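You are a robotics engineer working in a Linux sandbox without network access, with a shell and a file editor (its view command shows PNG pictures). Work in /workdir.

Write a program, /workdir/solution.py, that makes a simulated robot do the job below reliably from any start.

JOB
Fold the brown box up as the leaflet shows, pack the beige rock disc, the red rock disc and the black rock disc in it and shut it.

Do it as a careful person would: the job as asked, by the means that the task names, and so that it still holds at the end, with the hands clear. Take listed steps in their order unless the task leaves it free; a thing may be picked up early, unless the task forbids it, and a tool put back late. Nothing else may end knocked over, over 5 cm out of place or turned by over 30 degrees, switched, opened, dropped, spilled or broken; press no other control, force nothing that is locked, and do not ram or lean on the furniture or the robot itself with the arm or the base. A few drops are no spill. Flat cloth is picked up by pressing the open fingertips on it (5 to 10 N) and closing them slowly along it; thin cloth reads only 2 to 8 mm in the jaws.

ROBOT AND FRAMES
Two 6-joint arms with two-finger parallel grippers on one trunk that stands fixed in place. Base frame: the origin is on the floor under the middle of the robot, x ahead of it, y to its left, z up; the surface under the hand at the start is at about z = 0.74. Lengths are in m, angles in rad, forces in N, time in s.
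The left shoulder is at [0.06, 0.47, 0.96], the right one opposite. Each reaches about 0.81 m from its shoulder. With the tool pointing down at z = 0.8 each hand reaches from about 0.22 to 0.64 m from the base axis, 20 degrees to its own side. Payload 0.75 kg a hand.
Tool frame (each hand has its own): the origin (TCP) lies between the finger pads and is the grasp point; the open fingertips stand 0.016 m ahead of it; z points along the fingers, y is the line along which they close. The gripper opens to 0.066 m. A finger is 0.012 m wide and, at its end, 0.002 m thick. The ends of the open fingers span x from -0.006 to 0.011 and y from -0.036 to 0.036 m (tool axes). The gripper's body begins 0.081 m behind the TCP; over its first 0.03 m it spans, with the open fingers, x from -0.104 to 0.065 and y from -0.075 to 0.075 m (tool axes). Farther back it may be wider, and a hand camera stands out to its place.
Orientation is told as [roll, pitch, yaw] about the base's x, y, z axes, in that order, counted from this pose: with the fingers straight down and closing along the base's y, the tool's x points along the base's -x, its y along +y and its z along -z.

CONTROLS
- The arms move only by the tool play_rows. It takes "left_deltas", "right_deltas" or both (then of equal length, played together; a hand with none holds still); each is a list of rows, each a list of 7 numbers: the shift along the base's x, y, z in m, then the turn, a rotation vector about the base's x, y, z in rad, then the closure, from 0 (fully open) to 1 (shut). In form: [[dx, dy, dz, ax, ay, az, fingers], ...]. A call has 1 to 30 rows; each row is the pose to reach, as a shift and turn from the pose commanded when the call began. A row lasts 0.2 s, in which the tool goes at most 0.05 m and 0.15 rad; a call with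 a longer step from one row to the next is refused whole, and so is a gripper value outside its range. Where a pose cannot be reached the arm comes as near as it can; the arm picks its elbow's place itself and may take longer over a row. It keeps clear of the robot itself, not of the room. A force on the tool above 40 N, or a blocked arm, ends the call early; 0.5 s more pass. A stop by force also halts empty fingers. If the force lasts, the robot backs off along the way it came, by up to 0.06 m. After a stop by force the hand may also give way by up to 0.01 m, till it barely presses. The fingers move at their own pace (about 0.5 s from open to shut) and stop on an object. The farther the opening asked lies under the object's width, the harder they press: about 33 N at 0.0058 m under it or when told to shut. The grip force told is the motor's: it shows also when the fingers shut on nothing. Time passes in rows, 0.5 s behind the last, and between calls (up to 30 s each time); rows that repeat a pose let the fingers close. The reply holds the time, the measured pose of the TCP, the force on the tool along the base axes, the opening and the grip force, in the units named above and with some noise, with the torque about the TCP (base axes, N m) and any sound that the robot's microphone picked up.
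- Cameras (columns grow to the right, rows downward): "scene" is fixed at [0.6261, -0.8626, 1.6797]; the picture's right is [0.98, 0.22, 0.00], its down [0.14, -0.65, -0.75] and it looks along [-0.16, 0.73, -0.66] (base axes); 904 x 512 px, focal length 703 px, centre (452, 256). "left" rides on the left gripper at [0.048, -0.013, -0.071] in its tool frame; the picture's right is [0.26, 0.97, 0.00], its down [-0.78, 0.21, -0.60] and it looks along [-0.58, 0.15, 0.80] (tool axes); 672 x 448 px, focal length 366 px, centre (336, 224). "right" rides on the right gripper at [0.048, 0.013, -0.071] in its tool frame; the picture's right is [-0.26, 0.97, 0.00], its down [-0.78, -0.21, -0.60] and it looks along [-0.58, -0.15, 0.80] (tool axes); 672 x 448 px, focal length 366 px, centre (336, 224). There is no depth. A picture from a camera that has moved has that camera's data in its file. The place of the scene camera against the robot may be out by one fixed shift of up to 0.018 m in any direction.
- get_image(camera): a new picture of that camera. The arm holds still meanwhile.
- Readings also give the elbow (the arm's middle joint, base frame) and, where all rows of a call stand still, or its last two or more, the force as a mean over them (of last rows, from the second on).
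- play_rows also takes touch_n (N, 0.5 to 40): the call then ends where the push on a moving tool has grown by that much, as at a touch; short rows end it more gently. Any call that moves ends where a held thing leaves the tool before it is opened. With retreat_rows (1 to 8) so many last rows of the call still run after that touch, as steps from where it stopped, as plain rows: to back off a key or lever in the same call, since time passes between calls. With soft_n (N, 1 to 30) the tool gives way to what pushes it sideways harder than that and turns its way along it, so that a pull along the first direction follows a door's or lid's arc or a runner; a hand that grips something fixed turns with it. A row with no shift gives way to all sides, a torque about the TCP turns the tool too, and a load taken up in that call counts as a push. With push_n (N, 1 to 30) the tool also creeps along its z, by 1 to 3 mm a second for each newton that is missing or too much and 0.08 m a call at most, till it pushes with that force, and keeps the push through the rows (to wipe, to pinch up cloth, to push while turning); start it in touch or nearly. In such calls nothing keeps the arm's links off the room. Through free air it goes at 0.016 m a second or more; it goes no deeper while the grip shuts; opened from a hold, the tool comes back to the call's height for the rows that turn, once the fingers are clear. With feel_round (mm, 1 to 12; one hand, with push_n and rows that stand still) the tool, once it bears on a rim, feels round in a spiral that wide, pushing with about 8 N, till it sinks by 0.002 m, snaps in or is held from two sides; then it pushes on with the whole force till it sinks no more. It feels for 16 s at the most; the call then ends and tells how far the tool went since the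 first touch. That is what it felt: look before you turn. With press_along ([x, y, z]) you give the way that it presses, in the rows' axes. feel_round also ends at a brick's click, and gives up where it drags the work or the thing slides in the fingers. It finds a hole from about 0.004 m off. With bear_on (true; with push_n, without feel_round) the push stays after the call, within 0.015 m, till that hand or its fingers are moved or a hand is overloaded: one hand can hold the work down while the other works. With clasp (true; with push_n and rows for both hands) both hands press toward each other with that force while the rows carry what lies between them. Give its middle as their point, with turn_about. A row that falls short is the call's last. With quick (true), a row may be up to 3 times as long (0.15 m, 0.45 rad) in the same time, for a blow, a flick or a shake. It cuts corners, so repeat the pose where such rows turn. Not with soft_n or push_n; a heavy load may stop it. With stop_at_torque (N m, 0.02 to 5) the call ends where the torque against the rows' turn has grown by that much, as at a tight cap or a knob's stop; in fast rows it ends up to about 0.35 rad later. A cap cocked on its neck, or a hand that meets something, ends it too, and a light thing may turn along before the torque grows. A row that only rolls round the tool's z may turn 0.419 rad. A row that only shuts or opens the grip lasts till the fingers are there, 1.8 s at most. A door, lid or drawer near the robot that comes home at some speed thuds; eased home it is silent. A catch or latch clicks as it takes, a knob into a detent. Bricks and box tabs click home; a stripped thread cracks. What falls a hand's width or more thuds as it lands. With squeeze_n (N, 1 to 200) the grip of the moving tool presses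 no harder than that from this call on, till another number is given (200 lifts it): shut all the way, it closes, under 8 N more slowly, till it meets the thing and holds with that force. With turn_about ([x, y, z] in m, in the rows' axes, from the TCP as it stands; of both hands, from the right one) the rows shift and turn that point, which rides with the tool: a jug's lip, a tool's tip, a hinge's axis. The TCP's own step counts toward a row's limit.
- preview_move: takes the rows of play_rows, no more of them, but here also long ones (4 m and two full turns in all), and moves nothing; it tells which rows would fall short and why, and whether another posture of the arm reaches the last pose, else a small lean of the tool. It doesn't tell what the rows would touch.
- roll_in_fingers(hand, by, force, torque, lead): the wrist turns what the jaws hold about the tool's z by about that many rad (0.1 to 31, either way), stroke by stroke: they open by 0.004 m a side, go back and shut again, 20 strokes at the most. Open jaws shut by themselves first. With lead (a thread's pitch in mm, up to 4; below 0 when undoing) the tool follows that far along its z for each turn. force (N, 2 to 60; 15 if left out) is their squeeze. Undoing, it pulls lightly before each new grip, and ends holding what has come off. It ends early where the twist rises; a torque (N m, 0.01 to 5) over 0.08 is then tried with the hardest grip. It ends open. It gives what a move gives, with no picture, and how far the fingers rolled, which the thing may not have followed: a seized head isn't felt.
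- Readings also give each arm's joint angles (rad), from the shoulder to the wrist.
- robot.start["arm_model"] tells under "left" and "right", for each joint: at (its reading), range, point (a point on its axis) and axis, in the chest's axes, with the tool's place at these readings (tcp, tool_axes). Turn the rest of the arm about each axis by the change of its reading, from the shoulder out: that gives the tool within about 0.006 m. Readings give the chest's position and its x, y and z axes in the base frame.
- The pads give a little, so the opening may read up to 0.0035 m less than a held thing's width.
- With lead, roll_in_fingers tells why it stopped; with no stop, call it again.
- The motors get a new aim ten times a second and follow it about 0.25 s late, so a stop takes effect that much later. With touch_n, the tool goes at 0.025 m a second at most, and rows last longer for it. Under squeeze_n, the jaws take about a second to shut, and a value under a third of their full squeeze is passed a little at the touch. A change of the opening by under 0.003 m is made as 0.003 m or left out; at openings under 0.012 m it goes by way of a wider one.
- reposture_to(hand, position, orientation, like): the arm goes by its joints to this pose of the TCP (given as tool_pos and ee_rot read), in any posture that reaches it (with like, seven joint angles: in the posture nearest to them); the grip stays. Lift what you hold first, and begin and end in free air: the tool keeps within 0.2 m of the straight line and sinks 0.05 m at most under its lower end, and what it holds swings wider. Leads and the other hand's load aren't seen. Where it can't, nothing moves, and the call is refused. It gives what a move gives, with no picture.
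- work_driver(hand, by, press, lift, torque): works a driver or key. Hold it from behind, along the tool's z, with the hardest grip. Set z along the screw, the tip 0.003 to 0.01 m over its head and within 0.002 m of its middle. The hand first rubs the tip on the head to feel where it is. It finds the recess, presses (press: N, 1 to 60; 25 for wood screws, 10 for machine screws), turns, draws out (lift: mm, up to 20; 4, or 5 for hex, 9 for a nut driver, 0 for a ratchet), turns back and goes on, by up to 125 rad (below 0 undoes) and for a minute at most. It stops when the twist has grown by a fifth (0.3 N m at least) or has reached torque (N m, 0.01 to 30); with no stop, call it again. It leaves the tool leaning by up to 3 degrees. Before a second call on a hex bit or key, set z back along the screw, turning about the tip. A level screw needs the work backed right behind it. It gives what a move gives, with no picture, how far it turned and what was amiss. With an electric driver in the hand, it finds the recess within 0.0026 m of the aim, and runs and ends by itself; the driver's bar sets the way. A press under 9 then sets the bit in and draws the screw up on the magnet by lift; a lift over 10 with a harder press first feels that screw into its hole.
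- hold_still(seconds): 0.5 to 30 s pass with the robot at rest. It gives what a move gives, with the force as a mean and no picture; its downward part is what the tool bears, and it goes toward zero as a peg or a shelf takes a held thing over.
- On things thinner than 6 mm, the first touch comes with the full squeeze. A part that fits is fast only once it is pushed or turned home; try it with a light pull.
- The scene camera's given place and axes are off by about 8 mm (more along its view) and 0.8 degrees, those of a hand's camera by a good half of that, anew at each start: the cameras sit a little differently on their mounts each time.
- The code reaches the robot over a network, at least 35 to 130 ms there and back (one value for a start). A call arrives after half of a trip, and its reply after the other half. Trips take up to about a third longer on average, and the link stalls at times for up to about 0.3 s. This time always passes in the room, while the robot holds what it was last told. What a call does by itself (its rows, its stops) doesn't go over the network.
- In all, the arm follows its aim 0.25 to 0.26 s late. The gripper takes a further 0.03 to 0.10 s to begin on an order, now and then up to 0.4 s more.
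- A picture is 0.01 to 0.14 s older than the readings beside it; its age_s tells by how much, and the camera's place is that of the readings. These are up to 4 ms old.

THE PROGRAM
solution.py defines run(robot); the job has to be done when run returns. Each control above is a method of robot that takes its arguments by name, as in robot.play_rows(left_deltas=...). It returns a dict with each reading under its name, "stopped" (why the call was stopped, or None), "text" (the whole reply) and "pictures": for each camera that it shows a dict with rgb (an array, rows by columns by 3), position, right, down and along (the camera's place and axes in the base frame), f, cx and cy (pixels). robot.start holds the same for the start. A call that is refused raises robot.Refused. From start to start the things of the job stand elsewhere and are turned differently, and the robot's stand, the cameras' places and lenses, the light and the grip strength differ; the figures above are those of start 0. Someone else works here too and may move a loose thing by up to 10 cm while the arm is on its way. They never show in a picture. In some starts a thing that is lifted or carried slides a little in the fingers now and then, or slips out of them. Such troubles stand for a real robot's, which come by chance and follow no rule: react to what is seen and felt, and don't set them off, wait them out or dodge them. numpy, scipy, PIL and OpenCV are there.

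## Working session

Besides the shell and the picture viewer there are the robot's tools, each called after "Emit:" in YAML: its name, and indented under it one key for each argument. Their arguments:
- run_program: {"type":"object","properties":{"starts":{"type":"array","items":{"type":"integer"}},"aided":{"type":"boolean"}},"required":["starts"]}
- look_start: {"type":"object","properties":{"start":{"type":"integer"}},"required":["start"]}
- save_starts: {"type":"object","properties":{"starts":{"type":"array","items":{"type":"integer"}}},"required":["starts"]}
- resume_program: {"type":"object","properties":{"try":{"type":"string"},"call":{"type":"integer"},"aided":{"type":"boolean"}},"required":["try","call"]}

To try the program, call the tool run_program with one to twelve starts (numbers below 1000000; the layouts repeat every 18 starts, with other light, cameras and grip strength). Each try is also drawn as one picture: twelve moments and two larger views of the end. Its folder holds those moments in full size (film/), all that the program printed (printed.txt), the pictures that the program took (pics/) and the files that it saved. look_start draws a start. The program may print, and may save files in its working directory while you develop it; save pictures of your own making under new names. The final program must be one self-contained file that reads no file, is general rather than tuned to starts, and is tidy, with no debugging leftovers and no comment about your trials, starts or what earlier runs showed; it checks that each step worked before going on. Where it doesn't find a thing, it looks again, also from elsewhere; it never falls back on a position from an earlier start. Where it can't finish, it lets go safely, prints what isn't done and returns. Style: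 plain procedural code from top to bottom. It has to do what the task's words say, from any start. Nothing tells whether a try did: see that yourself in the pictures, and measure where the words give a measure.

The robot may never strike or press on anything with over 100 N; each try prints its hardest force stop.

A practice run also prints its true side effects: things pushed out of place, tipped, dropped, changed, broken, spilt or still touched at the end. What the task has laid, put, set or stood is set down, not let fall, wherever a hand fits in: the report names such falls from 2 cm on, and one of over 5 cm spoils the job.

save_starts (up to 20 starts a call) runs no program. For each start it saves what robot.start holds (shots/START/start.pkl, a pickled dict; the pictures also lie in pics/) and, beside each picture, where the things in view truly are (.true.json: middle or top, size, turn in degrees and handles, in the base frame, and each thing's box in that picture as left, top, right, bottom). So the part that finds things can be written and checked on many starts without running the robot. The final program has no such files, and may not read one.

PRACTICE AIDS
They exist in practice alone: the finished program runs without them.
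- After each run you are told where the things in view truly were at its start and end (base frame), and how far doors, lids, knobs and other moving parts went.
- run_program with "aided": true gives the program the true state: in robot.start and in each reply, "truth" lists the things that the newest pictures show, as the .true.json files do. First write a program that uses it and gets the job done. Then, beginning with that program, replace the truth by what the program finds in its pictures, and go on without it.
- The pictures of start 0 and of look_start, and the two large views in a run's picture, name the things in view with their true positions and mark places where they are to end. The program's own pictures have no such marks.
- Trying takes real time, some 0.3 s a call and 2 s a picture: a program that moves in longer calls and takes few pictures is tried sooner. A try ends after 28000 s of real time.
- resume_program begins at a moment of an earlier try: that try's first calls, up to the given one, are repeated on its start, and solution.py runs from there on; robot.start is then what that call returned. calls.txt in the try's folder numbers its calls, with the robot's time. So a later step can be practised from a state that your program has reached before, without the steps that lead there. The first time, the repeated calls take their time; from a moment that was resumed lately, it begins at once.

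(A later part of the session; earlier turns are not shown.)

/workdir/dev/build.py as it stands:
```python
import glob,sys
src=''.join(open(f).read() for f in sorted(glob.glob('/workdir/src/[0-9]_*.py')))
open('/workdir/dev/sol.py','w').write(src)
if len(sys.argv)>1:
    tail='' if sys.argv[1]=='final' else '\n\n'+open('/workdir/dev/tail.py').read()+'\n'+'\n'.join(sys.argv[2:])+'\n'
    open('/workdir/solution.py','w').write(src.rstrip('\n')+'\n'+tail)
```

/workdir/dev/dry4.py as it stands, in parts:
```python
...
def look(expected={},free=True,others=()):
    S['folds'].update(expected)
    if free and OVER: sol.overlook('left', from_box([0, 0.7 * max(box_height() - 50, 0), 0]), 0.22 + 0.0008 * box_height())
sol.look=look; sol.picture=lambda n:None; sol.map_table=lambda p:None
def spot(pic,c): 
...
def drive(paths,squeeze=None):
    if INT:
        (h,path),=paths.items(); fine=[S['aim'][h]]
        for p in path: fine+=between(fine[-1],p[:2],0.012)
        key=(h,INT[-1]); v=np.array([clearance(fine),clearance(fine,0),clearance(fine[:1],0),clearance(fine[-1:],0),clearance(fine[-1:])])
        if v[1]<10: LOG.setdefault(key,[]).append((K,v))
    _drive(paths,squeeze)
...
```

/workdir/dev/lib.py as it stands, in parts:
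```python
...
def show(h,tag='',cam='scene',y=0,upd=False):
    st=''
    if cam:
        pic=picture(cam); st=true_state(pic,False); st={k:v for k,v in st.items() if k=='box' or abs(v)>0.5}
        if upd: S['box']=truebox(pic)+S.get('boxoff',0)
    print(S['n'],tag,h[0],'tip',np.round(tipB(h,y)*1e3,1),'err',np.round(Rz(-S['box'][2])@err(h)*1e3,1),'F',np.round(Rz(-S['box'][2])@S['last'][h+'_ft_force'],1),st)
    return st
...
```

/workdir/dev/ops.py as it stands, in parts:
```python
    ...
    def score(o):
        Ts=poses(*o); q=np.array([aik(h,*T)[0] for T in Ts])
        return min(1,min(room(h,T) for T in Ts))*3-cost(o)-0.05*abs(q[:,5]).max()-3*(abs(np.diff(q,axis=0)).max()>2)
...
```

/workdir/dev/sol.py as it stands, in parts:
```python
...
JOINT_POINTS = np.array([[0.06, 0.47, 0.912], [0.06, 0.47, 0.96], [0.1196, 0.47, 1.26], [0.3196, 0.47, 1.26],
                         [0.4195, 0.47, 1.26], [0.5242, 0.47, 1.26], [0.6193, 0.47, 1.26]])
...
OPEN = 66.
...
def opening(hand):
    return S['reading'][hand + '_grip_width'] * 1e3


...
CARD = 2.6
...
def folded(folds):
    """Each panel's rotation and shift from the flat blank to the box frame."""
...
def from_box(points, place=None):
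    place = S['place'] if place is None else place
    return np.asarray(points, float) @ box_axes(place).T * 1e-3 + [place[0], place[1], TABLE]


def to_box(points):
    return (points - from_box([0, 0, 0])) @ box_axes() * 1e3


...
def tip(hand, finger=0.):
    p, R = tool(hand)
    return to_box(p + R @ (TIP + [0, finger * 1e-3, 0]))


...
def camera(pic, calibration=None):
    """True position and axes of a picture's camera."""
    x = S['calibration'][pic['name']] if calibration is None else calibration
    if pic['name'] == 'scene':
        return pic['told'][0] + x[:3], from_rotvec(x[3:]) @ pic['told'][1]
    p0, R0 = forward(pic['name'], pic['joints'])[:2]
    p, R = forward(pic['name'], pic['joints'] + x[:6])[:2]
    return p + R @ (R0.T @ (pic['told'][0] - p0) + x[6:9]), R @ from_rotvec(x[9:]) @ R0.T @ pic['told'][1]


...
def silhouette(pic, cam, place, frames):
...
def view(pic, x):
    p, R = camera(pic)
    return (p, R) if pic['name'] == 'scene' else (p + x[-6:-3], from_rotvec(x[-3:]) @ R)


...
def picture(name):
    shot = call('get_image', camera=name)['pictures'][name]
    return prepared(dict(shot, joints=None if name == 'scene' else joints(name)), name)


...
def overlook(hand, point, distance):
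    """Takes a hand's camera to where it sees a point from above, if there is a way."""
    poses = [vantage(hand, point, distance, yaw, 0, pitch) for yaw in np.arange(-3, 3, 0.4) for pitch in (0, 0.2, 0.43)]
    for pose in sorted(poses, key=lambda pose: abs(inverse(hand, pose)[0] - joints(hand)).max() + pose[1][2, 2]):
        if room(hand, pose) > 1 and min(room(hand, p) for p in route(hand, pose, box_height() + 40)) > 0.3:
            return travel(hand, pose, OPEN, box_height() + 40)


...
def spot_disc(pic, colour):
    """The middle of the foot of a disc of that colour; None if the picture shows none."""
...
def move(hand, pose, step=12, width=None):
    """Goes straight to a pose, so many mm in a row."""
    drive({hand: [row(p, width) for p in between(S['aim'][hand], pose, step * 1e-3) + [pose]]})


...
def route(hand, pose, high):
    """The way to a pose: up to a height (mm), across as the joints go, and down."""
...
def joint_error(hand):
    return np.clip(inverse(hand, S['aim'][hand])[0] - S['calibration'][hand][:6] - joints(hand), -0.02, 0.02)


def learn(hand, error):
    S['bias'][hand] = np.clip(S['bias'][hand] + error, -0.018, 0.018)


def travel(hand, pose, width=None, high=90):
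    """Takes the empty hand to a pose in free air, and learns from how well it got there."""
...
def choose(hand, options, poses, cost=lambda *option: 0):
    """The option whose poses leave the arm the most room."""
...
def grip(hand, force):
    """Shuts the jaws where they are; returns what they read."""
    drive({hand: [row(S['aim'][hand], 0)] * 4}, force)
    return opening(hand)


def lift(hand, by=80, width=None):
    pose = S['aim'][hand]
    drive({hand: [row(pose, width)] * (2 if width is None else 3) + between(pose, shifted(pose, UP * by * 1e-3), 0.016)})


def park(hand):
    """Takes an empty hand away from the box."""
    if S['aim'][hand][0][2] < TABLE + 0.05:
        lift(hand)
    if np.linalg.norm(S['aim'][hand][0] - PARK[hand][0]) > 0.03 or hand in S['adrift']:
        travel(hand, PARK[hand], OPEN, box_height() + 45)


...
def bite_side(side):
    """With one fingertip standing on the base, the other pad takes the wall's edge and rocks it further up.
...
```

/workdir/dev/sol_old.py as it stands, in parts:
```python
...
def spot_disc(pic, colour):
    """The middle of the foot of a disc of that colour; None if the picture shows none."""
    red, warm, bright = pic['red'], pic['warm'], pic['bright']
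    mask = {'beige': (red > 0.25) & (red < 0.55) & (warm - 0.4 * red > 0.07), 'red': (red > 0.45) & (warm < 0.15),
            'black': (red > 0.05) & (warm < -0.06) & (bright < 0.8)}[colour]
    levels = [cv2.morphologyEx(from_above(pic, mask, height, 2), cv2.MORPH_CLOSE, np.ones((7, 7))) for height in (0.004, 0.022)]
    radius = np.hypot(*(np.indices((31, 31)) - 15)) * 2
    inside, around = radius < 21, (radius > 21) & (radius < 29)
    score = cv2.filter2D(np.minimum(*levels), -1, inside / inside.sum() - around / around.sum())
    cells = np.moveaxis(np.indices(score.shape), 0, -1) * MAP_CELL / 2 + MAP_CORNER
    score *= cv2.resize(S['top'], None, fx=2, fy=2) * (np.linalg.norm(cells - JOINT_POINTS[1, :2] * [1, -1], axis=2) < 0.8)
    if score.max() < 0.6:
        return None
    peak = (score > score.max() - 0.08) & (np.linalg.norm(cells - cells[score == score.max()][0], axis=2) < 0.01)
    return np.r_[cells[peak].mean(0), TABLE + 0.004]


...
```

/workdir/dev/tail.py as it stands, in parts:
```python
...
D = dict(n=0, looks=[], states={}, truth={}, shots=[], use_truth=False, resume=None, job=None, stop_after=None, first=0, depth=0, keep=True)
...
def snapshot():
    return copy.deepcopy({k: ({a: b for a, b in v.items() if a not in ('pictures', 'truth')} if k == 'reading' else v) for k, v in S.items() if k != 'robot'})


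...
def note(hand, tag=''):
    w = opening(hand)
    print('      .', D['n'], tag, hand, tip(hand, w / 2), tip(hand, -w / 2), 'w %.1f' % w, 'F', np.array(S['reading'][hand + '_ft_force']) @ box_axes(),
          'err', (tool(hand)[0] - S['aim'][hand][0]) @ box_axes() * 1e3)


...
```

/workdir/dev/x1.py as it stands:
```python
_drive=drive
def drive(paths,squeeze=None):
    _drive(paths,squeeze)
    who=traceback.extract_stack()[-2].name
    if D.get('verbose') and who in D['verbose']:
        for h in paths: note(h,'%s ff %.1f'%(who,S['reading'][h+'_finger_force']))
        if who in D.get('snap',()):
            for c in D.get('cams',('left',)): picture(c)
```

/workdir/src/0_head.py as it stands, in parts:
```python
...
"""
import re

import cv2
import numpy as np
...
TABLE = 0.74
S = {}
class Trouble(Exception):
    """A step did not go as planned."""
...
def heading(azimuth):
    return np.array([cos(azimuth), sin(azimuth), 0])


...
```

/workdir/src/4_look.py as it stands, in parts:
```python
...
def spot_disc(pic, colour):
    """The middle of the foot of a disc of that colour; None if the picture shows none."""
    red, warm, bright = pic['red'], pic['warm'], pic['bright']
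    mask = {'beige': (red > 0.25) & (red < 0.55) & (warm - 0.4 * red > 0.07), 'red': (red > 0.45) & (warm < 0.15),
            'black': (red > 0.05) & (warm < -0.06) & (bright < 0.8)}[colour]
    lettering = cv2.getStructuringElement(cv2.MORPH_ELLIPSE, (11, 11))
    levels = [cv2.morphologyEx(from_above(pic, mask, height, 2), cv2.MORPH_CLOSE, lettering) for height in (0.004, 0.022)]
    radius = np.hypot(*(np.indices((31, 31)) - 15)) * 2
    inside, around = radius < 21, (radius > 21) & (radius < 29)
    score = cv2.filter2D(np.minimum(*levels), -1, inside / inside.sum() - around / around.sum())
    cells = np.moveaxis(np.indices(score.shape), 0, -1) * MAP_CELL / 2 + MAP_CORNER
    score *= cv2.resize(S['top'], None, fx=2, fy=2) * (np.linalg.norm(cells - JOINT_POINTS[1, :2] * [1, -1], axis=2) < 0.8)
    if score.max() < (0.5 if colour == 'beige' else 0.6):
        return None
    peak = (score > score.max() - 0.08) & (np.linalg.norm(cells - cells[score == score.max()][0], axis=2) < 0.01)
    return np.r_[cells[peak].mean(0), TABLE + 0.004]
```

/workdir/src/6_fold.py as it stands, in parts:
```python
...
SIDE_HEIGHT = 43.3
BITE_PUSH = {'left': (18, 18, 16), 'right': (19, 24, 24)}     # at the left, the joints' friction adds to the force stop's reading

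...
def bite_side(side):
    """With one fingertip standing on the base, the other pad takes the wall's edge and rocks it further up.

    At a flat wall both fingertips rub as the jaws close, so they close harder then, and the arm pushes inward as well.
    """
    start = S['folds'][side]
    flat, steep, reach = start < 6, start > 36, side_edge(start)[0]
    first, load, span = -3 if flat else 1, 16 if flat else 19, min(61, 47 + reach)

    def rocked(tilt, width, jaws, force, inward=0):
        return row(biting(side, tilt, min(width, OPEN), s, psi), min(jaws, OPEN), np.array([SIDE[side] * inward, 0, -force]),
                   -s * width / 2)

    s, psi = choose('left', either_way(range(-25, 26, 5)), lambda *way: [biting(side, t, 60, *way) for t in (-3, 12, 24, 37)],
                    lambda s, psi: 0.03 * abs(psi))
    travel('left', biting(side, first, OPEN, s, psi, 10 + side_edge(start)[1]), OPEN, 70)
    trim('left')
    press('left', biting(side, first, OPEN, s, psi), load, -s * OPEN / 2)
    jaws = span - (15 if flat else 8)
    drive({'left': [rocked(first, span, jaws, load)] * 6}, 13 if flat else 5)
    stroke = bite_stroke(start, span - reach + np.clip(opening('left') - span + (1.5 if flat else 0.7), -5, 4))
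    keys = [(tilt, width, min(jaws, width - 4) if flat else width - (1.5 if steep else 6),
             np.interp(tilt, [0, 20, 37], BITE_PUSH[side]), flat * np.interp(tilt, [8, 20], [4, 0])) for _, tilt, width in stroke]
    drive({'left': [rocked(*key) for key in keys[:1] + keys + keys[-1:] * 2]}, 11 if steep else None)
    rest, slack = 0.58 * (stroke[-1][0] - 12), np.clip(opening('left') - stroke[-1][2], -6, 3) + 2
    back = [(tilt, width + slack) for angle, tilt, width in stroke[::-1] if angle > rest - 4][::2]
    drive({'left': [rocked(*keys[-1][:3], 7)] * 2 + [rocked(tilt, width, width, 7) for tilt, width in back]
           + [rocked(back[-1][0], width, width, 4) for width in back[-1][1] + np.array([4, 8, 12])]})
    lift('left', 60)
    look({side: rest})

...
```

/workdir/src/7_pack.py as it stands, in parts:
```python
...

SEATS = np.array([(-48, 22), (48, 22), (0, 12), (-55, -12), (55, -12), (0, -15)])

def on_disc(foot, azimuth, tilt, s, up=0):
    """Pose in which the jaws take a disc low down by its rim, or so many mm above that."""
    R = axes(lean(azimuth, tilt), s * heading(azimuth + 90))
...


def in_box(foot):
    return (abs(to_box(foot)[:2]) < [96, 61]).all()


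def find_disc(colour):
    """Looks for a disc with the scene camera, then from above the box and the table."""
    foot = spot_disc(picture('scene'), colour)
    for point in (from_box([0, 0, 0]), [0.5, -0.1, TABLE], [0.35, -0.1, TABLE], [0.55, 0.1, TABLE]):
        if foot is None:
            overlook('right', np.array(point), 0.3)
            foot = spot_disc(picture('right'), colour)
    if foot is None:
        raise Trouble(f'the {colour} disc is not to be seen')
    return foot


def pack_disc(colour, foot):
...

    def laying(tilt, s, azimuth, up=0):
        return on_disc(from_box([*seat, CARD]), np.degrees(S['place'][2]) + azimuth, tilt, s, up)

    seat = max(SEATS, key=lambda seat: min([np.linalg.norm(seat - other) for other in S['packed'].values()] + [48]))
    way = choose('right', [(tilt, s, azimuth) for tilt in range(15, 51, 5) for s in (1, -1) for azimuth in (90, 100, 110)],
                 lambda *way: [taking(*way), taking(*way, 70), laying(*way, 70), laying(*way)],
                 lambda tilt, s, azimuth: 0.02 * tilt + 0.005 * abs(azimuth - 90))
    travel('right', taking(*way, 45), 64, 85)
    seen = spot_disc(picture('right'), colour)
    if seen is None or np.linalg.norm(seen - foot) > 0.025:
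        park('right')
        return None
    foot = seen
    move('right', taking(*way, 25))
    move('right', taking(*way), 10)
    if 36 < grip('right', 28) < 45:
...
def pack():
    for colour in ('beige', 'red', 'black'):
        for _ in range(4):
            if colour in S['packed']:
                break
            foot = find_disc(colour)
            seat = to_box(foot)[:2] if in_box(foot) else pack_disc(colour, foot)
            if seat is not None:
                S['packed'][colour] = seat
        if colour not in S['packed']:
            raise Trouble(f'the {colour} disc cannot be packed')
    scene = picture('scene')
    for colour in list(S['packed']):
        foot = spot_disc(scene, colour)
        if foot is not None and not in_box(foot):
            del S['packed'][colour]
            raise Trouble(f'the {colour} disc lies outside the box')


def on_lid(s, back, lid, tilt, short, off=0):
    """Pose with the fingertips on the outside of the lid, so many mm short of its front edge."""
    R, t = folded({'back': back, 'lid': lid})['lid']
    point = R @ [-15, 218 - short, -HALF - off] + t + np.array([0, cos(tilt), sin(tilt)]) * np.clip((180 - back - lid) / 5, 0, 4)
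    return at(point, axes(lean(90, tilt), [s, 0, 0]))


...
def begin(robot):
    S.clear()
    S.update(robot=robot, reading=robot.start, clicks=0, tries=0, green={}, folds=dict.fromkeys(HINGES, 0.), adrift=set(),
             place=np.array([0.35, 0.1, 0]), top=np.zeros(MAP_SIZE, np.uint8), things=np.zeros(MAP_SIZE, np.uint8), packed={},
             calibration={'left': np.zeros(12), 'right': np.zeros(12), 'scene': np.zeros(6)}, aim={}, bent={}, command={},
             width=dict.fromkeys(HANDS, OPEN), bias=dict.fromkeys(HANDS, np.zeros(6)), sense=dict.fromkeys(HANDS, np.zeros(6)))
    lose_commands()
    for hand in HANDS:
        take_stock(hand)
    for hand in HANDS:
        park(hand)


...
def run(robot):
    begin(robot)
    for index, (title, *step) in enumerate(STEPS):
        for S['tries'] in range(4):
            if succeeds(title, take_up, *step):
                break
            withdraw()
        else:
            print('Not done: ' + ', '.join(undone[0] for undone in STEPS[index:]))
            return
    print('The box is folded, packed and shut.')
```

```bash
cd /workdir && python3 - <<'EOF'
p='src/7_pack.py'; s=open(p).read()
a=s.index("def find_disc(colour):"); b=s.index("    travel('right', taking(*way, 45), 64, 85)")
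s=s[:a]+'''def spot_discs(name):
    pic = picture(name)
    return {colour: foot for colour in DISCS if (foot := spot_disc(pic, colour)) is not None}


def find_disc(colour):
    """Looks for a disc with the scene camera, then from above the box and the table; returns it and the others in view."""
    feet = spot_discs('scene')
    for point in (from_box([0, 0, 0]), [0.5, -0.1, TABLE], [0.35, -0.1, TABLE], [0.55, 0.1, TABLE]):
        if colour not in feet:
            overlook('right', np.array(point), 0.3)
            feet = spot_discs('right')
    if colour not in feet:
        raise Trouble(f'the {colour} disc is not to be seen')
    return feet.pop(colour), list(feet.values())


def pack_disc(colour, foot, neighbours):
    """Takes a disc from where it lies and sets it down in the box; returns where, or None if that came to nothing."""
    def taking(tilt, s, azimuth, veer, up=0):
        return on_disc(foot, outward + veer, tilt, s, up)

    def laying(tilt, s, azimuth, veer, up=0):
        return on_disc(from_box([*seat, CARD]), np.degrees(S['place'][2]) + azimuth, tilt, s, up)

    def crowding(veer):
        fingers = foot + np.outer([0.035, -0.035], heading(outward + veer + 90))
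        return max([0] + [0.032 - np.linalg.norm(fingers - other, axis=1).min() for other in neighbours])

    outward = np.degrees(np.arctan2(*(foot - JOINT_POINTS[1] * [1, -1, 1])[1::-1]))
    seat = max(SEATS, key=lambda seat: min([np.linalg.norm(seat - other) for other in S['packed'].values()] + [48]))
    way = choose('right', list(product(range(15, 51, 5), (1, -1), (90, 100, 110), range(-60, 61, 20))),
                 lambda *way: [taking(*way), taking(*way, 70), laying(*way, 70), laying(*way)],
                 lambda tilt, s, azimuth, veer: 0.02 * tilt + 0.005 * abs(azimuth - 90) + 0.01 * abs(veer) + 100 * crowding(veer))
'''+s[b:]
s=s.replace('''    for colour in ('beige', 'red', 'black'):
        for _ in range(4):
            if colour in S['packed']:
                break
            foot = find_disc(colour)
            seat = to_box(foot)[:2] if in_box(foot) else pack_disc(colour, foot)
''','''    for colour in DISCS:
        for _ in range(4):
            if colour in S['packed']:
                break
            foot, neighbours = find_disc(colour)
            seat = to_box(foot)[:2] if in_box(foot) else pack_disc(colour, foot, neighbours)
''')
s=s.replace('''    scene = picture('scene')
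    for colour in list(S['packed']):
        foot = spot_disc(scene, colour)
        if foot is not None and not in_box(foot):
''','''    for colour, foot in spot_discs('scene').items():
        if not in_box(foot):
''')
s=s.replace("SEATS = np.array","DISCS = ('beige', 'red', 'black')\nSEATS = np.array")
s=s.replace("for S['tries'] in range(4):","for S['tries'] in range(6):")
open(p,'w').write(s)
p='src/0_head.py'; s=open(p).read()
s=s.replace("import re\n","import re\nfrom itertools import product\n")
open(p,'w').write(s)
EOF
python3 --version; cat dev/a.log | grep -v "^[0-9]* sim"; sed -n '72,80p' runs/109_start141/calls.txt
cat > dev/x4a.py <<'EOF'
D['resume']=('109_start141',72)
def job():
    D['verbose']=('bite_side','press')
    _d=globals()['drive']
    def d(paths,squeeze=None):
        who=traceback.extract_stack()[-2].name
        try: _drive(paths,squeeze)
        finally: note('left','%s n=%d ff %.1f'%(who,len(paths['left']),S['reading']['left_finger_force']))
    globals()['drive']=d
    bite_side('left')
D['job']=job
EOF
python3 dev/build.py dev "$(cat dev/x1.py dev/x4a.py)"
```

```text
Python 3.13.15
72 121.9 s get_image
73 124.1 s play_rows
74 125.0 s play_rows
75 126.0 s play_rows
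76 127.0 s play_rows
77 130.2 s play_rows
78 132.5 s play_rows
79 133.6 s play_rows
80 134.7 s hold_still
```

Emit:
resume_program:
  try: "109_start141"
  call: 72
  aided: true

```text
start 141: the program ran to its end; ended at 130 s after 5 calls; force stops 1, the hardest at 45 N; side effects: disc box is still touched; disc box front is still touched; disc box right front ear is still touched; picture: runs/111_start141/film.png
truly, at the start (base frame, m): brown box middle [0.329, 0.18, 0.741], turned -47.0 degrees; rock disc middle [0.538, -0.204, 0.753], turned 10.0 degrees; brown box inside top [0.33, 0.181, 0.743], turned -47.0 degrees; rock disc middle [0.503, -0.132, 0.753], turned 25.0 degrees; rock disc middle [0.469, -0.059, 0.753], turned 40.0 degrees; brown box front wall middle [0.268, 0.123, 0.741], turned to -0.0 degrees (shut 90.0, open 0.0); brown box wall top middle [0.25, 0.106, 0.741], turned to -0.0 degrees (shut 90.0, open 0.0); brown box inner wall middle [0.232, 0.089, 0.741], turned to 0.0 degrees (shut 90.0, open 0.0); brown box back wall middle [0.389, 0.238, 0.741], turned to -0.0 degrees (shut 90.0, open 0.0); brown box left side middle [0.247, 0.266, 0.741], turned to 0.0 degrees (shut 90.0, open 0.0); brown box left front ear middle [0.186, 0.207, 0.741], turned to -0.0 degrees (shut 90.0, open 0.0); brown box right side middle [0.41, 0.095, 0.741], turned to 0.0 degrees (shut 90.0, open 0.0); brown box right front ear middle [0.348, 0.036, 0.741], turned to -0.0 degrees (shut 90.0, open 0.0); brown box left back ear middle [0.308, 0.323, 0.741], turned to 0.0 degrees (shut 90.0, open 0.0); brown box right back ear middle [0.47, 0.152, 0.741], turned to 0.0 degrees (shut 90.0, open 0.0); brown box lid middle [0.446, 0.291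, 0.741], turned to -0.0 degrees (shut 90.0, open 0.0)
truly, at the end (base frame, m): brown box middle [0.329, 0.179, 0.741], turned -47.0 degrees; rock disc middle [0.538, -0.204, 0.753], turned 10.0 degrees; brown box inside top [0.33, 0.18, 0.743], turned -47.0 degrees; rock disc middle [0.503, -0.132, 0.753], turned 25.0 degrees; rock disc middle [0.469, -0.059, 0.753], turned 40.0 degrees; brown box left side middle [0.251, 0.262, 0.755], turned to 37.6 degrees (shut 90.0, open 0.0); brown box right front ear middle [0.347, 0.035, 0.742], turned to 0.0 degrees (shut 90.0, open 0.0); brown box left back ear middle [0.311, 0.319, 0.755], turned to 0.0 degrees (shut 90.0, open 0.0); brown box right side middle [0.41, 0.093, 0.741], turned to -0.0 degrees (shut 90.0, open 0.0); brown box front wall middle [0.268, 0.122, 0.741], turned to -0.0 degrees (shut 90.0, open 0.0); brown box wall top middle [0.25, 0.105, 0.741], turned to 0.1 degrees (shut 90.0, open 0.0); brown box inner wall middle [0.232, 0.089, 0.742], turned to 0.0 degrees (shut 90.0, open 0.0); brown box back wall middle [0.389, 0.236, 0.741], turned to 0.0 degrees (shut 90.0, open 0.0); brown box left lid wing middle [0.374, 0.37, 0.742], turned to 0.0 degrees (shut 90.0, open 0.0); brown box right back ear middle [0.47, 0.15, 0.742], turned to 0.0 degrees (shut 90.0, open 0.0); brown box lid middle [0.446, 0.29, 0.742], turned to 0.0 degrees (shut 90.0, open 0.0)
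truly, parts that move: brown box front wall turns from 90 (shut) to 0 (open) degrees: -0 at the start, -0 to -0 on the way, -0 at the end; brown box wall top turns from 90 (shut) to 0 (open) degrees: -0 at the start, -0 to 0.1 on the way, 0.1 at the end; brown box inner wall turns from 90 (shut) to 0 (open) degrees: 0 at the start, 0 to 0 on the way, 0 at the end; brown box back wall turns from 90 (shut) to 0 (open) degrees: -0 at the start, -0 to -0 on the way, 0 at the end; brown box left side turns from 90 (shut) to 0 (open) degrees: 0 at the start, 0 to 75.7 on the way, 37.6 at the end; brown box left front ear turns from 90 (shut) to 0 (open) degrees: -0 at the start, -0 to -0 on the way, 0 at the end; brown box right side turns from 90 (shut) to 0 (open) degrees: 0 at the start, 0 to 0 on the way, -0 at the end; brown box right front ear turns from 90 (shut) to 0 (open) degrees: -0 at the start, -0 to -0 on the way, 0 at the end
72 t=122 bite_side('left',)
      . 73 travel n=5 ff 0.0 left [-138.4   -0.5   39. ] [-75.   -0.   37.8] w 63.4 F [1.3 0.6 2.3] err [-2.2 -0.2  0.7]
      . 74 trim n=2 ff 0.0 left [-136.    -0.1   36.7] [-72.6  -0.3  35.6] w 63.4 F [-3.9 -0.6  0.2] err [ 0.3 -0.2 -1.5]
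      . 75 trim n=2 ff 0.0 left [-135.     0.9   39.7] [-71.6   0.1  39. ] w 63.4 F [ 1.8  0.1 -3.2] err [1.2 0.4 1.7]
      . 76 trim n=2 ff 0.0 left [-136.5   -0.    37.4] [-73.1  -0.1  36.1] w 63.4 F [-1.9  0.   0.5] err [-0.2 -0.1 -0.9]
      >> 77 play_rows stopped in row 13 (left hand): the force on the tool passed its limit at 45 N (the readings are from after the stop); the commanded pose is now the measured one []
      . 77 press n=13 ff 0.0 left [-140.4    0.2    5.5] [-75.6  -0.5   3.5] w 64.8 F [-4.4 -0.4  7.9] err [-3.3 -0.2  1. ]
TROUBLE stopped in row 13 (left hand): the force on the tool passed its limit at 45 N (the readings are from after the stop); the commanded pose is now the measured one
END calls 77 t 129.8
```

```bash
cd /workdir && python3 - <<'EOF'
p='src/6_fold.py'; s=open(p).read()
s=s.replace("""    first, load, span = -3 if flat else 1, 16 if flat else 19, min(61, 47 + reach)
""","""    pushes = np.array(BITE_PUSH[side]) - 1.5 * min(S['tries'], 3) * (side == 'left')
    first, load, span = -3 if flat else 1, pushes[0] - 3 * flat, min(61, 47 + reach)
""").replace("np.interp(tilt, [0, 20, 37], BITE_PUSH[side])","np.interp(tilt, [0, 20, 37], pushes)")
s=s.replace("BITE_PUSH = {'left': (18, 18, 16), 'right': (19, 24, 24)}     # at the left, the joints' friction adds to the force stop's reading",
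"# At the left, near the shoulder, the joints' friction adds much to the reading that the force stop goes by.\nBITE_PUSH = {'left': (18, 18, 16), 'right': (19, 24, 24)}")
open(p,'w').write(s)
EOF
sed -i 's/return None if c in S\[.packed.\] else/return None if c in S["packed"] else/' dev/dry4.py; python3 dev/build.py; cd dev; time python3 dry4.py 0 1 3 6 8 14; cd ..; cat > dev/x4a.py <<'EOF'
D['resume']=('109_start32',308); D['first']=5
EOF
python3 dev/build.py dev "$(cat dev/x4a.py)"
```

```text
0 sim 645 calls 233
1 sim 637 calls 229
3 sim 644 calls 229
6 sim 654 calls 235
8 sim 635 calls 229
14 sim 636 calls 229
('left', 'bite_side/stand_side/fold_sides') 12 worst (0, array([ 45.,   5., 255.,   5.,  45.])) body 45
('right', 'hold/pin_blank/stand_side') 6 worst (14, array([ 28.,  10., 450.,  10.,  28.])) body 28
('left', 'crease_side/fold_sides') 12 worst (3, array([45.,  7., 41.,  7., 45.])) body 45
('left', 'hold/hold_floor/raise_front') 6 worst (6, array([ 9.,  9., 56.,  9.,  9.])) body 9
('right', 'hold/fold_lid') 6 worst (0, array([ 4.,  4., 45.,  4.,  4.])) body 4
('left', 'carry/settle/fold_lid') 1 worst (6, array([41.,  7., 20., 35., 41.])) body 41
real	1m8.100s
user	1m1.006s
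sys	0m6.047s
```

Emit:
resume_program:
  try: "109_start32"
  call: 308
  aided: true

```text
start 32: the program ran to its end; ended at 874 s after 129 calls; force stops 0; side effects: none; picture: runs/112_start32/film.png
truly, at the start (base frame, m): brown box middle [0.313, 0.075, 0.741], turned -62.0 degrees; rock disc middle [0.487, -0.065, 0.753], turned -168.0 degrees; brown box inside top [0.314, 0.076, 0.743], turned -62.0 degrees; rock disc middle [0.524, -0.136, 0.753], turned -153.0 degrees; rock disc middle [0.56, -0.207, 0.753], turned -138.0 degrees; brown box back wall middle [0.386, 0.114, 0.741], turned to -0.0 degrees (shut 90.0, open 0.0); brown box left side middle [0.257, 0.179, 0.741], turned to 0.0 degrees (shut 90.0, open 0.0); brown box left back ear middle [0.33, 0.218, 0.741], turned to 0.0 degrees (shut 90.0, open 0.0); brown box right front ear middle [0.294, -0.069, 0.741], turned to -0.0 degrees (shut 90.0, open 0.0); brown box lid middle [0.455, 0.151, 0.741], turned to -0.0 degrees (shut 90.0, open 0.0); brown box front wall middle [0.24, 0.036, 0.741], turned to -0.0 degrees (shut 90.0, open 0.0); brown box left lid wing middle [0.407, 0.248, 0.741], turned to 0.0 degrees (shut 90.0, open 0.0); disc tray middle [0.524, -0.136, 0.744], turned -153.0 degrees; brown box right side middle [0.369, -0.029, 0.741], turned to 0.0 degrees (shut 90.0, open 0.0); brown box left front ear middle [0.182, 0.139, 0.741], turned to -0.0 degrees (shut 90.0, open 0.0); brown box wall top middle [0.218, 0.024, 0.741], turned to -0.0 degrees (shut 90.0, open 0.0)
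truly, at the end (base frame, m): brown box inside top [0.318, 0.098, 0.743], turned -25.0 degrees; brown box back wall middle [0.343, 0.154, 0.763], turned to 87.2 degrees (shut 90.0, open 0.0); brown box left lid wing middle [0.235, 0.14, 0.767], turned to 90.0 degrees (shut 90.0, open 0.0); brown box lid middle [0.32, 0.103, 0.782], turned to 94.9 degrees (shut 90.0, open 0.0); brown box left side middle [0.23, 0.137, 0.763], turned to 91.5 degrees (shut 90.0, open 0.0); disc box leaflet middle [0.656, 0.424, 0.873], turned -52.0 degrees; brown box wall top middle [0.293, 0.044, 0.784], turned to 93.0 degrees (shut 90.0, open 0.0); brown box right lid wing middle [0.403, 0.063, 0.767], turned to 88.9 degrees (shut 90.0, open 0.0); brown box lid flap middle [0.296, 0.051, 0.763], turned to 84.6 degrees (shut 90.0, open 0.0); brown box right side middle [0.405, 0.057, 0.763], turned to 89.7 degrees (shut 90.0, open 0.0); brown box inner wall middle [0.294, 0.047, 0.763], turned to 86.0 degrees (shut 90.0, open 0.0); disc tray middle [0.523, -0.136, 0.744], turned -153.0 degrees; brown box front wall middle [0.291, 0.041, 0.763], turned to 89.3 degrees (shut 90.0, open 0.0)
truly, parts that move: brown box back wall turns from 90 (shut) to 0 (open) degrees: -0 at the start, -0.2 to 89.7 on the way, 87.2 at the end; brown box left side turns from 90 (shut) to 0 (open) degrees: 0 at the start, 0 to 153.5 on the way, 91.5 at the end; brown box left back ear turns from 90 (shut) to 0 (open) degrees: 0 at the start, -48.1 to 152.1 on the way, 89.4 at the end; brown box right front ear turns from 90 (shut) to 0 (open) degrees: -0 at the start, -54.6 to 144.5 on the way, 89.5 at the end; brown box lid turns from 90 (shut) to 0 (open) degrees: -0 at the start, -0 to 94.9 on the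 way, 94.9 at the end; brown box front wall turns from 90 (shut) to 0 (open) degrees: -0 at the start, -1.8 to 90.9 on the way, 89.3 at the end; brown box left lid wing turns from 90 (shut) to 0 (open) degrees: 0 at the start, -0.8 to 165 on the way, 90 at the end; brown box right side turns from 90 (shut) to 0 (open) degrees: 0 at the start, 0 to 155.9 on the way, 89.7 at the end
 array([1.3, 2.8]))
      grip right 40.5 [ 0.1 -0.7  1. ]
    370 look moved [-0.2 -0.1 -0. ] err [-0.3  1.7  0.2]  cpu 0.5
      spot beige scene (array([277.8, 136.7, 744. ]), array([-51.5,  24.3,   4. ]), array([-0.2,  0.7]))
      spot red scene (array([ 523. , -134.4,  744. ]), array([ 286.9, -114.1,    4. ]), array([-1. ,  1.6]))
      spot black scene (array([ 559.6, -207.6,  744. ]), array([ 351.5, -164.3,    4. ]), array([-0.4, -0.6]))
374 t=751 pack_disc('red', [0.523, -0.134, 0.744], [array([0.3, 0.1, 0.7]), array([ 0.6, -0.2,  0.7])])
      spot red right (array([ 526., -133.,  744.]), array([ 288.9, -111.5,    4. ]), array([2., 3.]))
      grip right 40.5 [1.7 0.1 0.6]
    382 look moved [-0.1  2.1 -0.1] err [-0.4  1.9  0.1]  cpu 0.5
      spot beige scene (array([214.4,  98.8, 744. ]), array([-91.2, -39.4,   4. ]), array([-63.6, -37.2]))
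      spot red scene (array([365.2,  97.5, 744. ]), array([45.2, 24.9,  4. ]), array([0.2, 4.5]))
      spot black scene (array([ 560., -208.,  744.]), array([ 353.3, -165.7,    4. ]), array([ 0., -1.]))
386 t=769 pack_disc('black', [0.56, -0.208, 0.744], [array([0.2, 0.1, 0.7]), array([0.4, 0.1, 0.7])])
      spot black right (array([ 562.7, -204.2,  744. ]), array([ 354.1, -161.1,    4. ]), array([2.7, 2.8]))
      grip right 40.5 [1.6 1.7 2. ]
      >> 392 play_rows stopped in row 7 (right hand): the held thing left the tool; the commanded pose is now the measured one []
      spot beige scene (array([278.7, 135.6, 744. ]), array([-49.2,  21.7,   4. ]), array([ 0.7, -0.4]))
      spot red scene None
      spot black scene (array([ 526., -129.,  744.]), array([ 288.4, -109.3,    4. ]), array([ 0., -1.]))
398 t=789 pack_disc('black', [0.526, -0.129, 0.744], [array([0.3, 0.1, 0.7])])
      spot black right (array([ 527.7, -124.3,  744. ]), array([ 287.9, -104.3,    4. ]), array([1.7, 3.7]))
      grip right 40.5 [-0.3  1.7  3.2]
    406 look moved [-0.4 -0.  -0.1] err [-0.7  1.8 -0.1]  cpu 0.4
      spot beige scene (array([274.7, 140.8, 744. ]), array([-54.9,  24.7,   4. ]), array([-3.3,  4.8]))
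      spot red scene None
      spot black scene None
    412 look moved [1.1 0.  0. ] err [-0.6  1.9 -0. ]  cpu 0.4
412 t=806 shut()
433 t=858 overlook('left', [0.314, 0.095, 0.74], np.float64(0.2571622292937703))
    436 look moved [2.6 4.  1.4] err [-0.3  1.7  0.1] lid 95(-3), back 87, flap 85, right back ear 89(-5) cpu 10.0 [0.98, 0.74, 0.84, 0.92, 0.98]
The box is folded, packed and shut.
END calls 437 t 874.1
```

```bash
cd /workdir && sed -n '/^def spot_disc/,$p' src/4_look.py && python3 - <<'EOF'
p='src/4_look.py'; s=open(p).read()
s=s.replace('''    """The middle of the foot of a disc of that colour; None if the picture shows none."""
''','''    """The middle of the foot of a disc of that colour; None if the picture shows none.

    From afar, card in the shade may pass for beige, so the scene camera is not asked about the box.
    """
''')
s=s.replace('''    lettering = cv2''','''    if pic['name'] == 'scene':
        mask &= silhouette(pic, camera(pic), S['place'], folded(S['folds'])) == 0
    lettering = cv2''')
s=s.replace("    if score.max() < (0.5 if colour == 'beige' else 0.6):\n","    if score.max() < 0.6:\n")
open(p,'w').write(s)
EOF
cat > dev/x4a.py <<'EOF'
D['resume']=('112_start32',412)
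def job():
    for point,d in ((from_box([0,0,0]),0.3),(from_box([0,10,0]),0.24)):
        overlook('right', point, d); note('right'); pic=picture('right')
        print({c:spot_disc(pic,c) is not None for c in DISCS})
        pickle.dump((snapshot(),{k:v for k,v in pic.items()}),open('pic%d.pkl'%D['n'],'wb'))
D['job']=job
EOF
python3 dev/build.py dev "$(cat dev/x4a.py)"
```

```text
def spot_disc(pic, colour):
    """The middle of the foot of a disc of that colour; None if the picture shows none."""
    red, warm, bright = pic['red'], pic['warm'], pic['bright']
    mask = {'beige': (red > 0.25) & (red < 0.55) & (warm - 0.4 * red > 0.07), 'red': (red > 0.45) & (warm < 0.15),
            'black': (red > 0.05) & (warm < -0.06) & (bright < 0.8)}[colour]
    lettering = cv2.getStructuringElement(cv2.MORPH_ELLIPSE, (11, 11))
    levels = [cv2.morphologyEx(from_above(pic, mask, height, 2), cv2.MORPH_CLOSE, lettering) for height in (0.004, 0.022)]
    radius = np.hypot(*(np.indices((31, 31)) - 15)) * 2
    inside, around = radius < 21, (radius > 21) & (radius < 29)
    score = cv2.filter2D(np.minimum(*levels), -1, inside / inside.sum() - around / around.sum())
    cells = np.moveaxis(np.indices(score.shape), 0, -1) * MAP_CELL / 2 + MAP_CORNER
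    score *= cv2.resize(S['top'], None, fx=2, fy=2) * (np.linalg.norm(cells - JOINT_POINTS[1, :2] * [1, -1], axis=2) < 0.8)
    if score.max() < (0.5 if colour == 'beige' else 0.6):
        return None
    peak = (score > score.max() - 0.08) & (np.linalg.norm(cells - cells[score == score.max()][0], axis=2) < 0.01)
    return np.r_[cells[peak].mean(0), TABLE + 0.004]
```

Emit:
resume_program:
  try: "112_start32"
  call: 412
  aided: true

```text
start 32: the program ran to its end; ended at 811 s after 4 calls; force stops 0; side effects: shale disc was dropped, not set down; rock disc was let fall 16 cm into its place; picture: runs/113_start32/film.png
truly, at the start (base frame, m): brown box middle [0.313, 0.075, 0.741], turned -62.0 degrees; rock disc middle [0.487, -0.065, 0.753], turned -168.0 degrees; brown box inside top [0.314, 0.076, 0.743], turned -62.0 degrees; rock disc middle [0.524, -0.136, 0.753], turned -153.0 degrees; rock disc middle [0.56, -0.207, 0.753], turned -138.0 degrees; brown box back wall middle [0.386, 0.114, 0.741], turned to -0.0 degrees (shut 90.0, open 0.0); brown box left side middle [0.257, 0.179, 0.741], turned to 0.0 degrees (shut 90.0, open 0.0); brown box left back ear middle [0.33, 0.218, 0.741], turned to 0.0 degrees (shut 90.0, open 0.0); brown box right front ear middle [0.294, -0.069, 0.741], turned to -0.0 degrees (shut 90.0, open 0.0); brown box lid middle [0.455, 0.151, 0.741], turned to -0.0 degrees (shut 90.0, open 0.0); brown box front wall middle [0.24, 0.036, 0.741], turned to -0.0 degrees (shut 90.0, open 0.0); brown box left lid wing middle [0.407, 0.248, 0.741], turned to 0.0 degrees (shut 90.0, open 0.0); disc tray middle [0.524, -0.136, 0.744], turned -153.0 degrees; brown box right side middle [0.369, -0.029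, 0.741], turned to 0.0 degrees (shut 90.0, open 0.0); brown box left front ear middle [0.182, 0.139, 0.741], turned to -0.0 degrees (shut 90.0, open 0.0); brown box wall top middle [0.218, 0.024, 0.741], turned to -0.0 degrees (shut 90.0, open 0.0)
truly, at the end (base frame, m): brown box middle [0.312, 0.093, 0.741], turned -26.0 degrees; rock disc middle [0.276, 0.136, 0.752], turned -147.0 degrees; brown box inside top [0.313, 0.094, 0.743], turned -26.0 degrees; rock disc middle [0.368, 0.091, 0.752], turned -123.0 degrees; rock disc middle [0.362, 0.034, 0.752], turned -115.0 degrees; brown box wall top middle [0.287, 0.04, 0.784], turned to 93.0 degrees (shut 90.0, open 0.0); brown box inner wall middle [0.288, 0.044, 0.763], turned to 86.0 degrees (shut 90.0, open 0.0); brown box front wall middle [0.285, 0.037, 0.763], turned to 89.3 degrees (shut 90.0, open 0.0); brown box right side middle [0.399, 0.05, 0.763], turned to 89.5 degrees (shut 90.0, open 0.0); brown box left side middle [0.226, 0.135, 0.763], turned to 91.3 degrees (shut 90.0, open 0.0); brown box right back ear middle [0.403, 0.115, 0.763], turned to 87.2 degrees (shut 90.0, open 0.0); brown box left back ear middle [0.274, 0.177, 0.762], turned to 89.3 degrees (shut 90.0, open 0.0); brown box back wall middle [0.348, 0.167, 0.748], turned to 17.7 degrees (shut 90.0, open 0.0); brown box lid middle [0.376, 0.223, 0.793], turned to 24.6 degrees (shut 90.0, open 0.0); brown box right lid wing middle [0.454, 0.175, 0.806], turned to 90.2 degrees (shut 90.0, open 0.0); brown box left lid wing middle [0.289, 0.255, 0.806], turned to 90.9 degrees (shut 90.0, open 0.0)
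truly, parts that move: brown box back wall turns from 90 (shut) to 0 (open) degrees: -0 at the start, -0 to 42.4 on the way, 17.7 at the end; brown box left side turns from 90 (shut) to 0 (open) degrees: 0 at the start, 0 to 91.6 on the way, 91.3 at the end; brown box left back ear turns from 90 (shut) to 0 (open) degrees: 0 at the start, 0 to 89.3 on the way, 89.3 at the end; brown box right front ear turns from 90 (shut) to 0 (open) degrees: -0 at the start, -0 to -0 on the way, -0 at the end; brown box lid turns from 90 (shut) to 0 (open) degrees: -0 at the start, -0 to 32.4 on the way, 24.6 at the end; brown box front wall turns from 90 (shut) to 0 (open) degrees: -0 at the start, -0 to 89.3 on the way, 89.3 at the end; brown box left lid wing turns from 90 (shut) to 0 (open) degrees: 0 at the start, 0 to 90.9 on the way, 90.9 at the end; brown box right side turns from 90 (shut) to 0 (open) degrees: 0 at the start, 0 to 90.9 on the way, 89.5 at the end
412 t=806 overlook('right', [0.314, 0.095, 0.74], 0.3)
      . 413  right [-30.2 -90.3 184.8] [ 32.8 -72.3 184.6] w 65.5 F [ 0.4 11.   0.3] err [-1.3  0.4  0.6]
      spot beige right (array([276. , 137.4, 744. ]), array([-53.2,  21.8,   4. ]), array([0. , 1.4]))
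      spot red right (array([369.,  93., 744.]), array([49.9, 22.3,  4. ]), array([1., 2.]))
      spot black right (array([363.5,  37.8, 744. ]), array([ 69. , -29.8,   4. ]), array([1.5, 3.8]))
{'beige': True, 'red': True, 'black': True}
414 t=809 overlook('right', [0.319, 0.104, 0.74], 0.24)
      . 415  right [-30.  -54.6 138. ] [ 32.9 -36.2 138. ] w 65.5 F [-0.4  1.6  1.3] err [-0.7  0.4  8.1]
      spot beige right (array([276. , 136.6, 744. ]), array([-52.8,  21. ,   4. ]), array([0. , 0.6]))
      spot red right (array([368. ,  92.5, 744. ]), array([49.2, 21.4,  4. ]), array([0. , 1.5]))
      spot black right (array([362.,  36., 744.]), array([ 68.4, -32.1,   4. ]), array([0., 2.]))
{'beige': True, 'red': True, 'black': True}
END calls 416 t 811.4
```

```bash
cd /workdir && python3 - <<'EOF'
p='src/7_pack.py'; s=open(p).read()
a=s.index("def spot_discs(name):"); b=s.index("def on_lid(")
s=s[:a]+'''def find_disc(colour):
    """Looks for a disc with the scene camera, then from above the box and the table; notes all the discs that show."""
    for point in (None, from_box([0, 0, 0]), [0.5, -0.1, TABLE], [0.35, -0.1, TABLE], [0.55, 0.1, TABLE]):
        if point is not None:
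            overlook('right', np.array(point), 0.3)
        pic = picture('scene' if point is None else 'right')
        feet = {name: foot for name in DISCS if (foot := spot_disc(pic, name)) is not None}
        S['discs'].update(feet)
        if colour in feet:
            return


def pack_disc(colour):
    """Takes a disc from where it was seen and sets it down in the box. If that fails, its place is no longer known."""
    def taking(tilt, s, azimuth, veer, up=0):
        return on_disc(foot, outward + veer, tilt, s, up)

    def laying(tilt, s, azimuth, veer, up=0):
        return on_disc(from_box([*seat, CARD]), np.degrees(S['place'][2]) + azimuth, tilt, s, up)

    def to_others(points, enough):
        return min([enough] + [np.linalg.norm(points - other, axis=-1).min() for other in S['discs'].values()])

    def cost(tilt, s, azimuth, veer):
        fingers = foot + np.outer([0.035, -0.035], heading(outward + veer + 90))
        return 0.02 * tilt + 0.005 * abs(azimuth - 90) + 0.01 * abs(veer) - 100 * to_others(fingers, 0.032)

    def held():
        return 36 < opening('right') < 45

    foot = S['discs'].pop(colour)
    outward = np.degrees(np.arctan2(foot[1] + JOINT_POINTS[1, 1], foot[0] - JOINT_POINTS[1, 0]))
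    seat = max(SEATS, key=lambda seat: to_others(from_box([*seat, CARD]), 0.046))
    way = choose('right', product(range(15, 51, 5), (1, -1), (90, 100, 110), range(-60, 61, 20)),
                 lambda *way: [taking(*way), taking(*way, 70), laying(*way, 70), laying(*way)], cost)
    travel('right', taking(*way, 45), 64, 85)
    seen = spot_disc(picture('right'), colour)
    if seen is None or np.linalg.norm(seen - foot) > 0.025:
        return park('right')
    foot = seen
    move('right', taking(*way, 25))
    move('right', taking(*way), 10)
    grip('right', 28)
    if held():
        drive({'right': route('right', laying(*way, 55), 80)})
        learn('right', 0.5 * joint_error('right'))
    if held():
        look(free=False)
        move('right', laying(*way, 55))
        move('right', laying(*way, -1), 7)
    if held():
        S['discs'][colour] = from_box([*seat, CARD])
    lift('right', max(75 - tip('right')[2], 0), min(opening('right') + 9, OPEN))
    if colour not in S['discs']:
        park('right')


def pack():
    for colour in DISCS:
        for _ in range(6):
            find_disc(colour)
            if colour not in S['discs']:
                raise Trouble(f'the {colour} disc is not to be seen')
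            if in_box(S['discs'][colour]):
                break
            pack_disc(colour)
        else:
            raise Trouble(f'the {colour} disc cannot be packed')


'''+s[b:]
s=s.replace("packed={}","discs={}")
open(p,'w').write(s)
EOF
sed -n '1,22p' src/7_pack.py; sed -i "s/return None if c in S\[\"packed\"\] else/return None if c in S['discs'] and in_box(S['discs'][c]) and pic=='scene' else S['discs'][c] if c in S['discs'] and in_box(S['discs'][c]) else/; s/sol.picture=lambda n:None/sol.picture=lambda n:n/" dev/dry4.py; python3 dev/build.py; cd dev; python3 dry4.py 0 1 3 6 8 14
```

```text
# ---------------------------------------------------------------- packing and shutting

DISCS = ('beige', 'red', 'black')
SEATS = np.array([(-48, 22), (48, 22), (0, 12), (-55, -12), (55, -12), (0, -15)])


def on_disc(foot, azimuth, tilt, s, up=0):
    """Pose in which the jaws take a disc low down by its rim, or so many mm above that."""
    R = axes(lean(azimuth, tilt), s * heading(azimuth + 90))
    return foot + (UP * (3 + 4 * sin(tilt) + up) + heading(azimuth) * 6 * sin(tilt) / cos(tilt)) * 1e-3 - R @ TIP, R


def in_box(foot):
    return (abs(to_box(foot)[:2]) < [96, 61]).all()


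def find_disc(colour):
    """Looks for a disc with the scene camera, then from above the box and the table; notes all the discs that show."""
    for point in (None, from_box([0, 0, 0]), [0.5, -0.1, TABLE], [0.35, -0.1, TABLE], [0.55, 0.1, TABLE]):
        if point is not None:
            overlook('right', np.array(point), 0.3)
        pic = picture('scene' if point is None else 'right')
0 sim 652 calls 236
1 sim 644 calls 232
3 sim 650 calls 232
6 sim 663 calls 238
8 sim 642 calls 232
14 sim 643 calls 232
('left', 'bite_side/stand_side/fold_sides') 12 worst (0, array([ 45.,   5., 255.,   5.,  45.])) body 45
('right', 'hold/pin_blank/stand_side') 6 worst (14, array([ 28.,  10., 450.,  10.,  28.])) body 28
('left', 'crease_side/fold_sides') 12 worst (3, array([45.,  7., 41.,  7., 45.])) body 45
('left', 'hold/hold_floor/raise_front') 6 worst (6, array([ 9.,  9., 56.,  9.,  9.])) body 9
('right', 'hold/fold_lid') 6 worst (0, array([ 4.,  4., 45.,  4.,  4.])) body 4
('left', 'carry/settle/fold_lid') 1 worst (6, array([41.,  7., 20., 35., 41.])) body 41
```

```bash
cd /workdir && cat > dev/quiet.py <<'EOF'
import builtins
_log=open('log.txt','w')
def print(*a,**k):
    k.pop('file',None); k.pop('flush',None)
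    builtins.print(*a,**k,file=_log,flush=True); t=' '.join(map(str,a))
    if t.startswith(('Trouble','TROUBLE','END','Not done','The box')): builtins.print(D['n'],t[:150])
EOF
cat > last.sh <<'EOF'
#!/bin/sh
d=$(ls -d /workdir/runs/* | tail -1); cat $d/printed.txt $d/log.txt 2>/dev/null
EOF
python3 dev/build.py dev "$(cat dev/quiet.py)"
```

```text
(no output)
```

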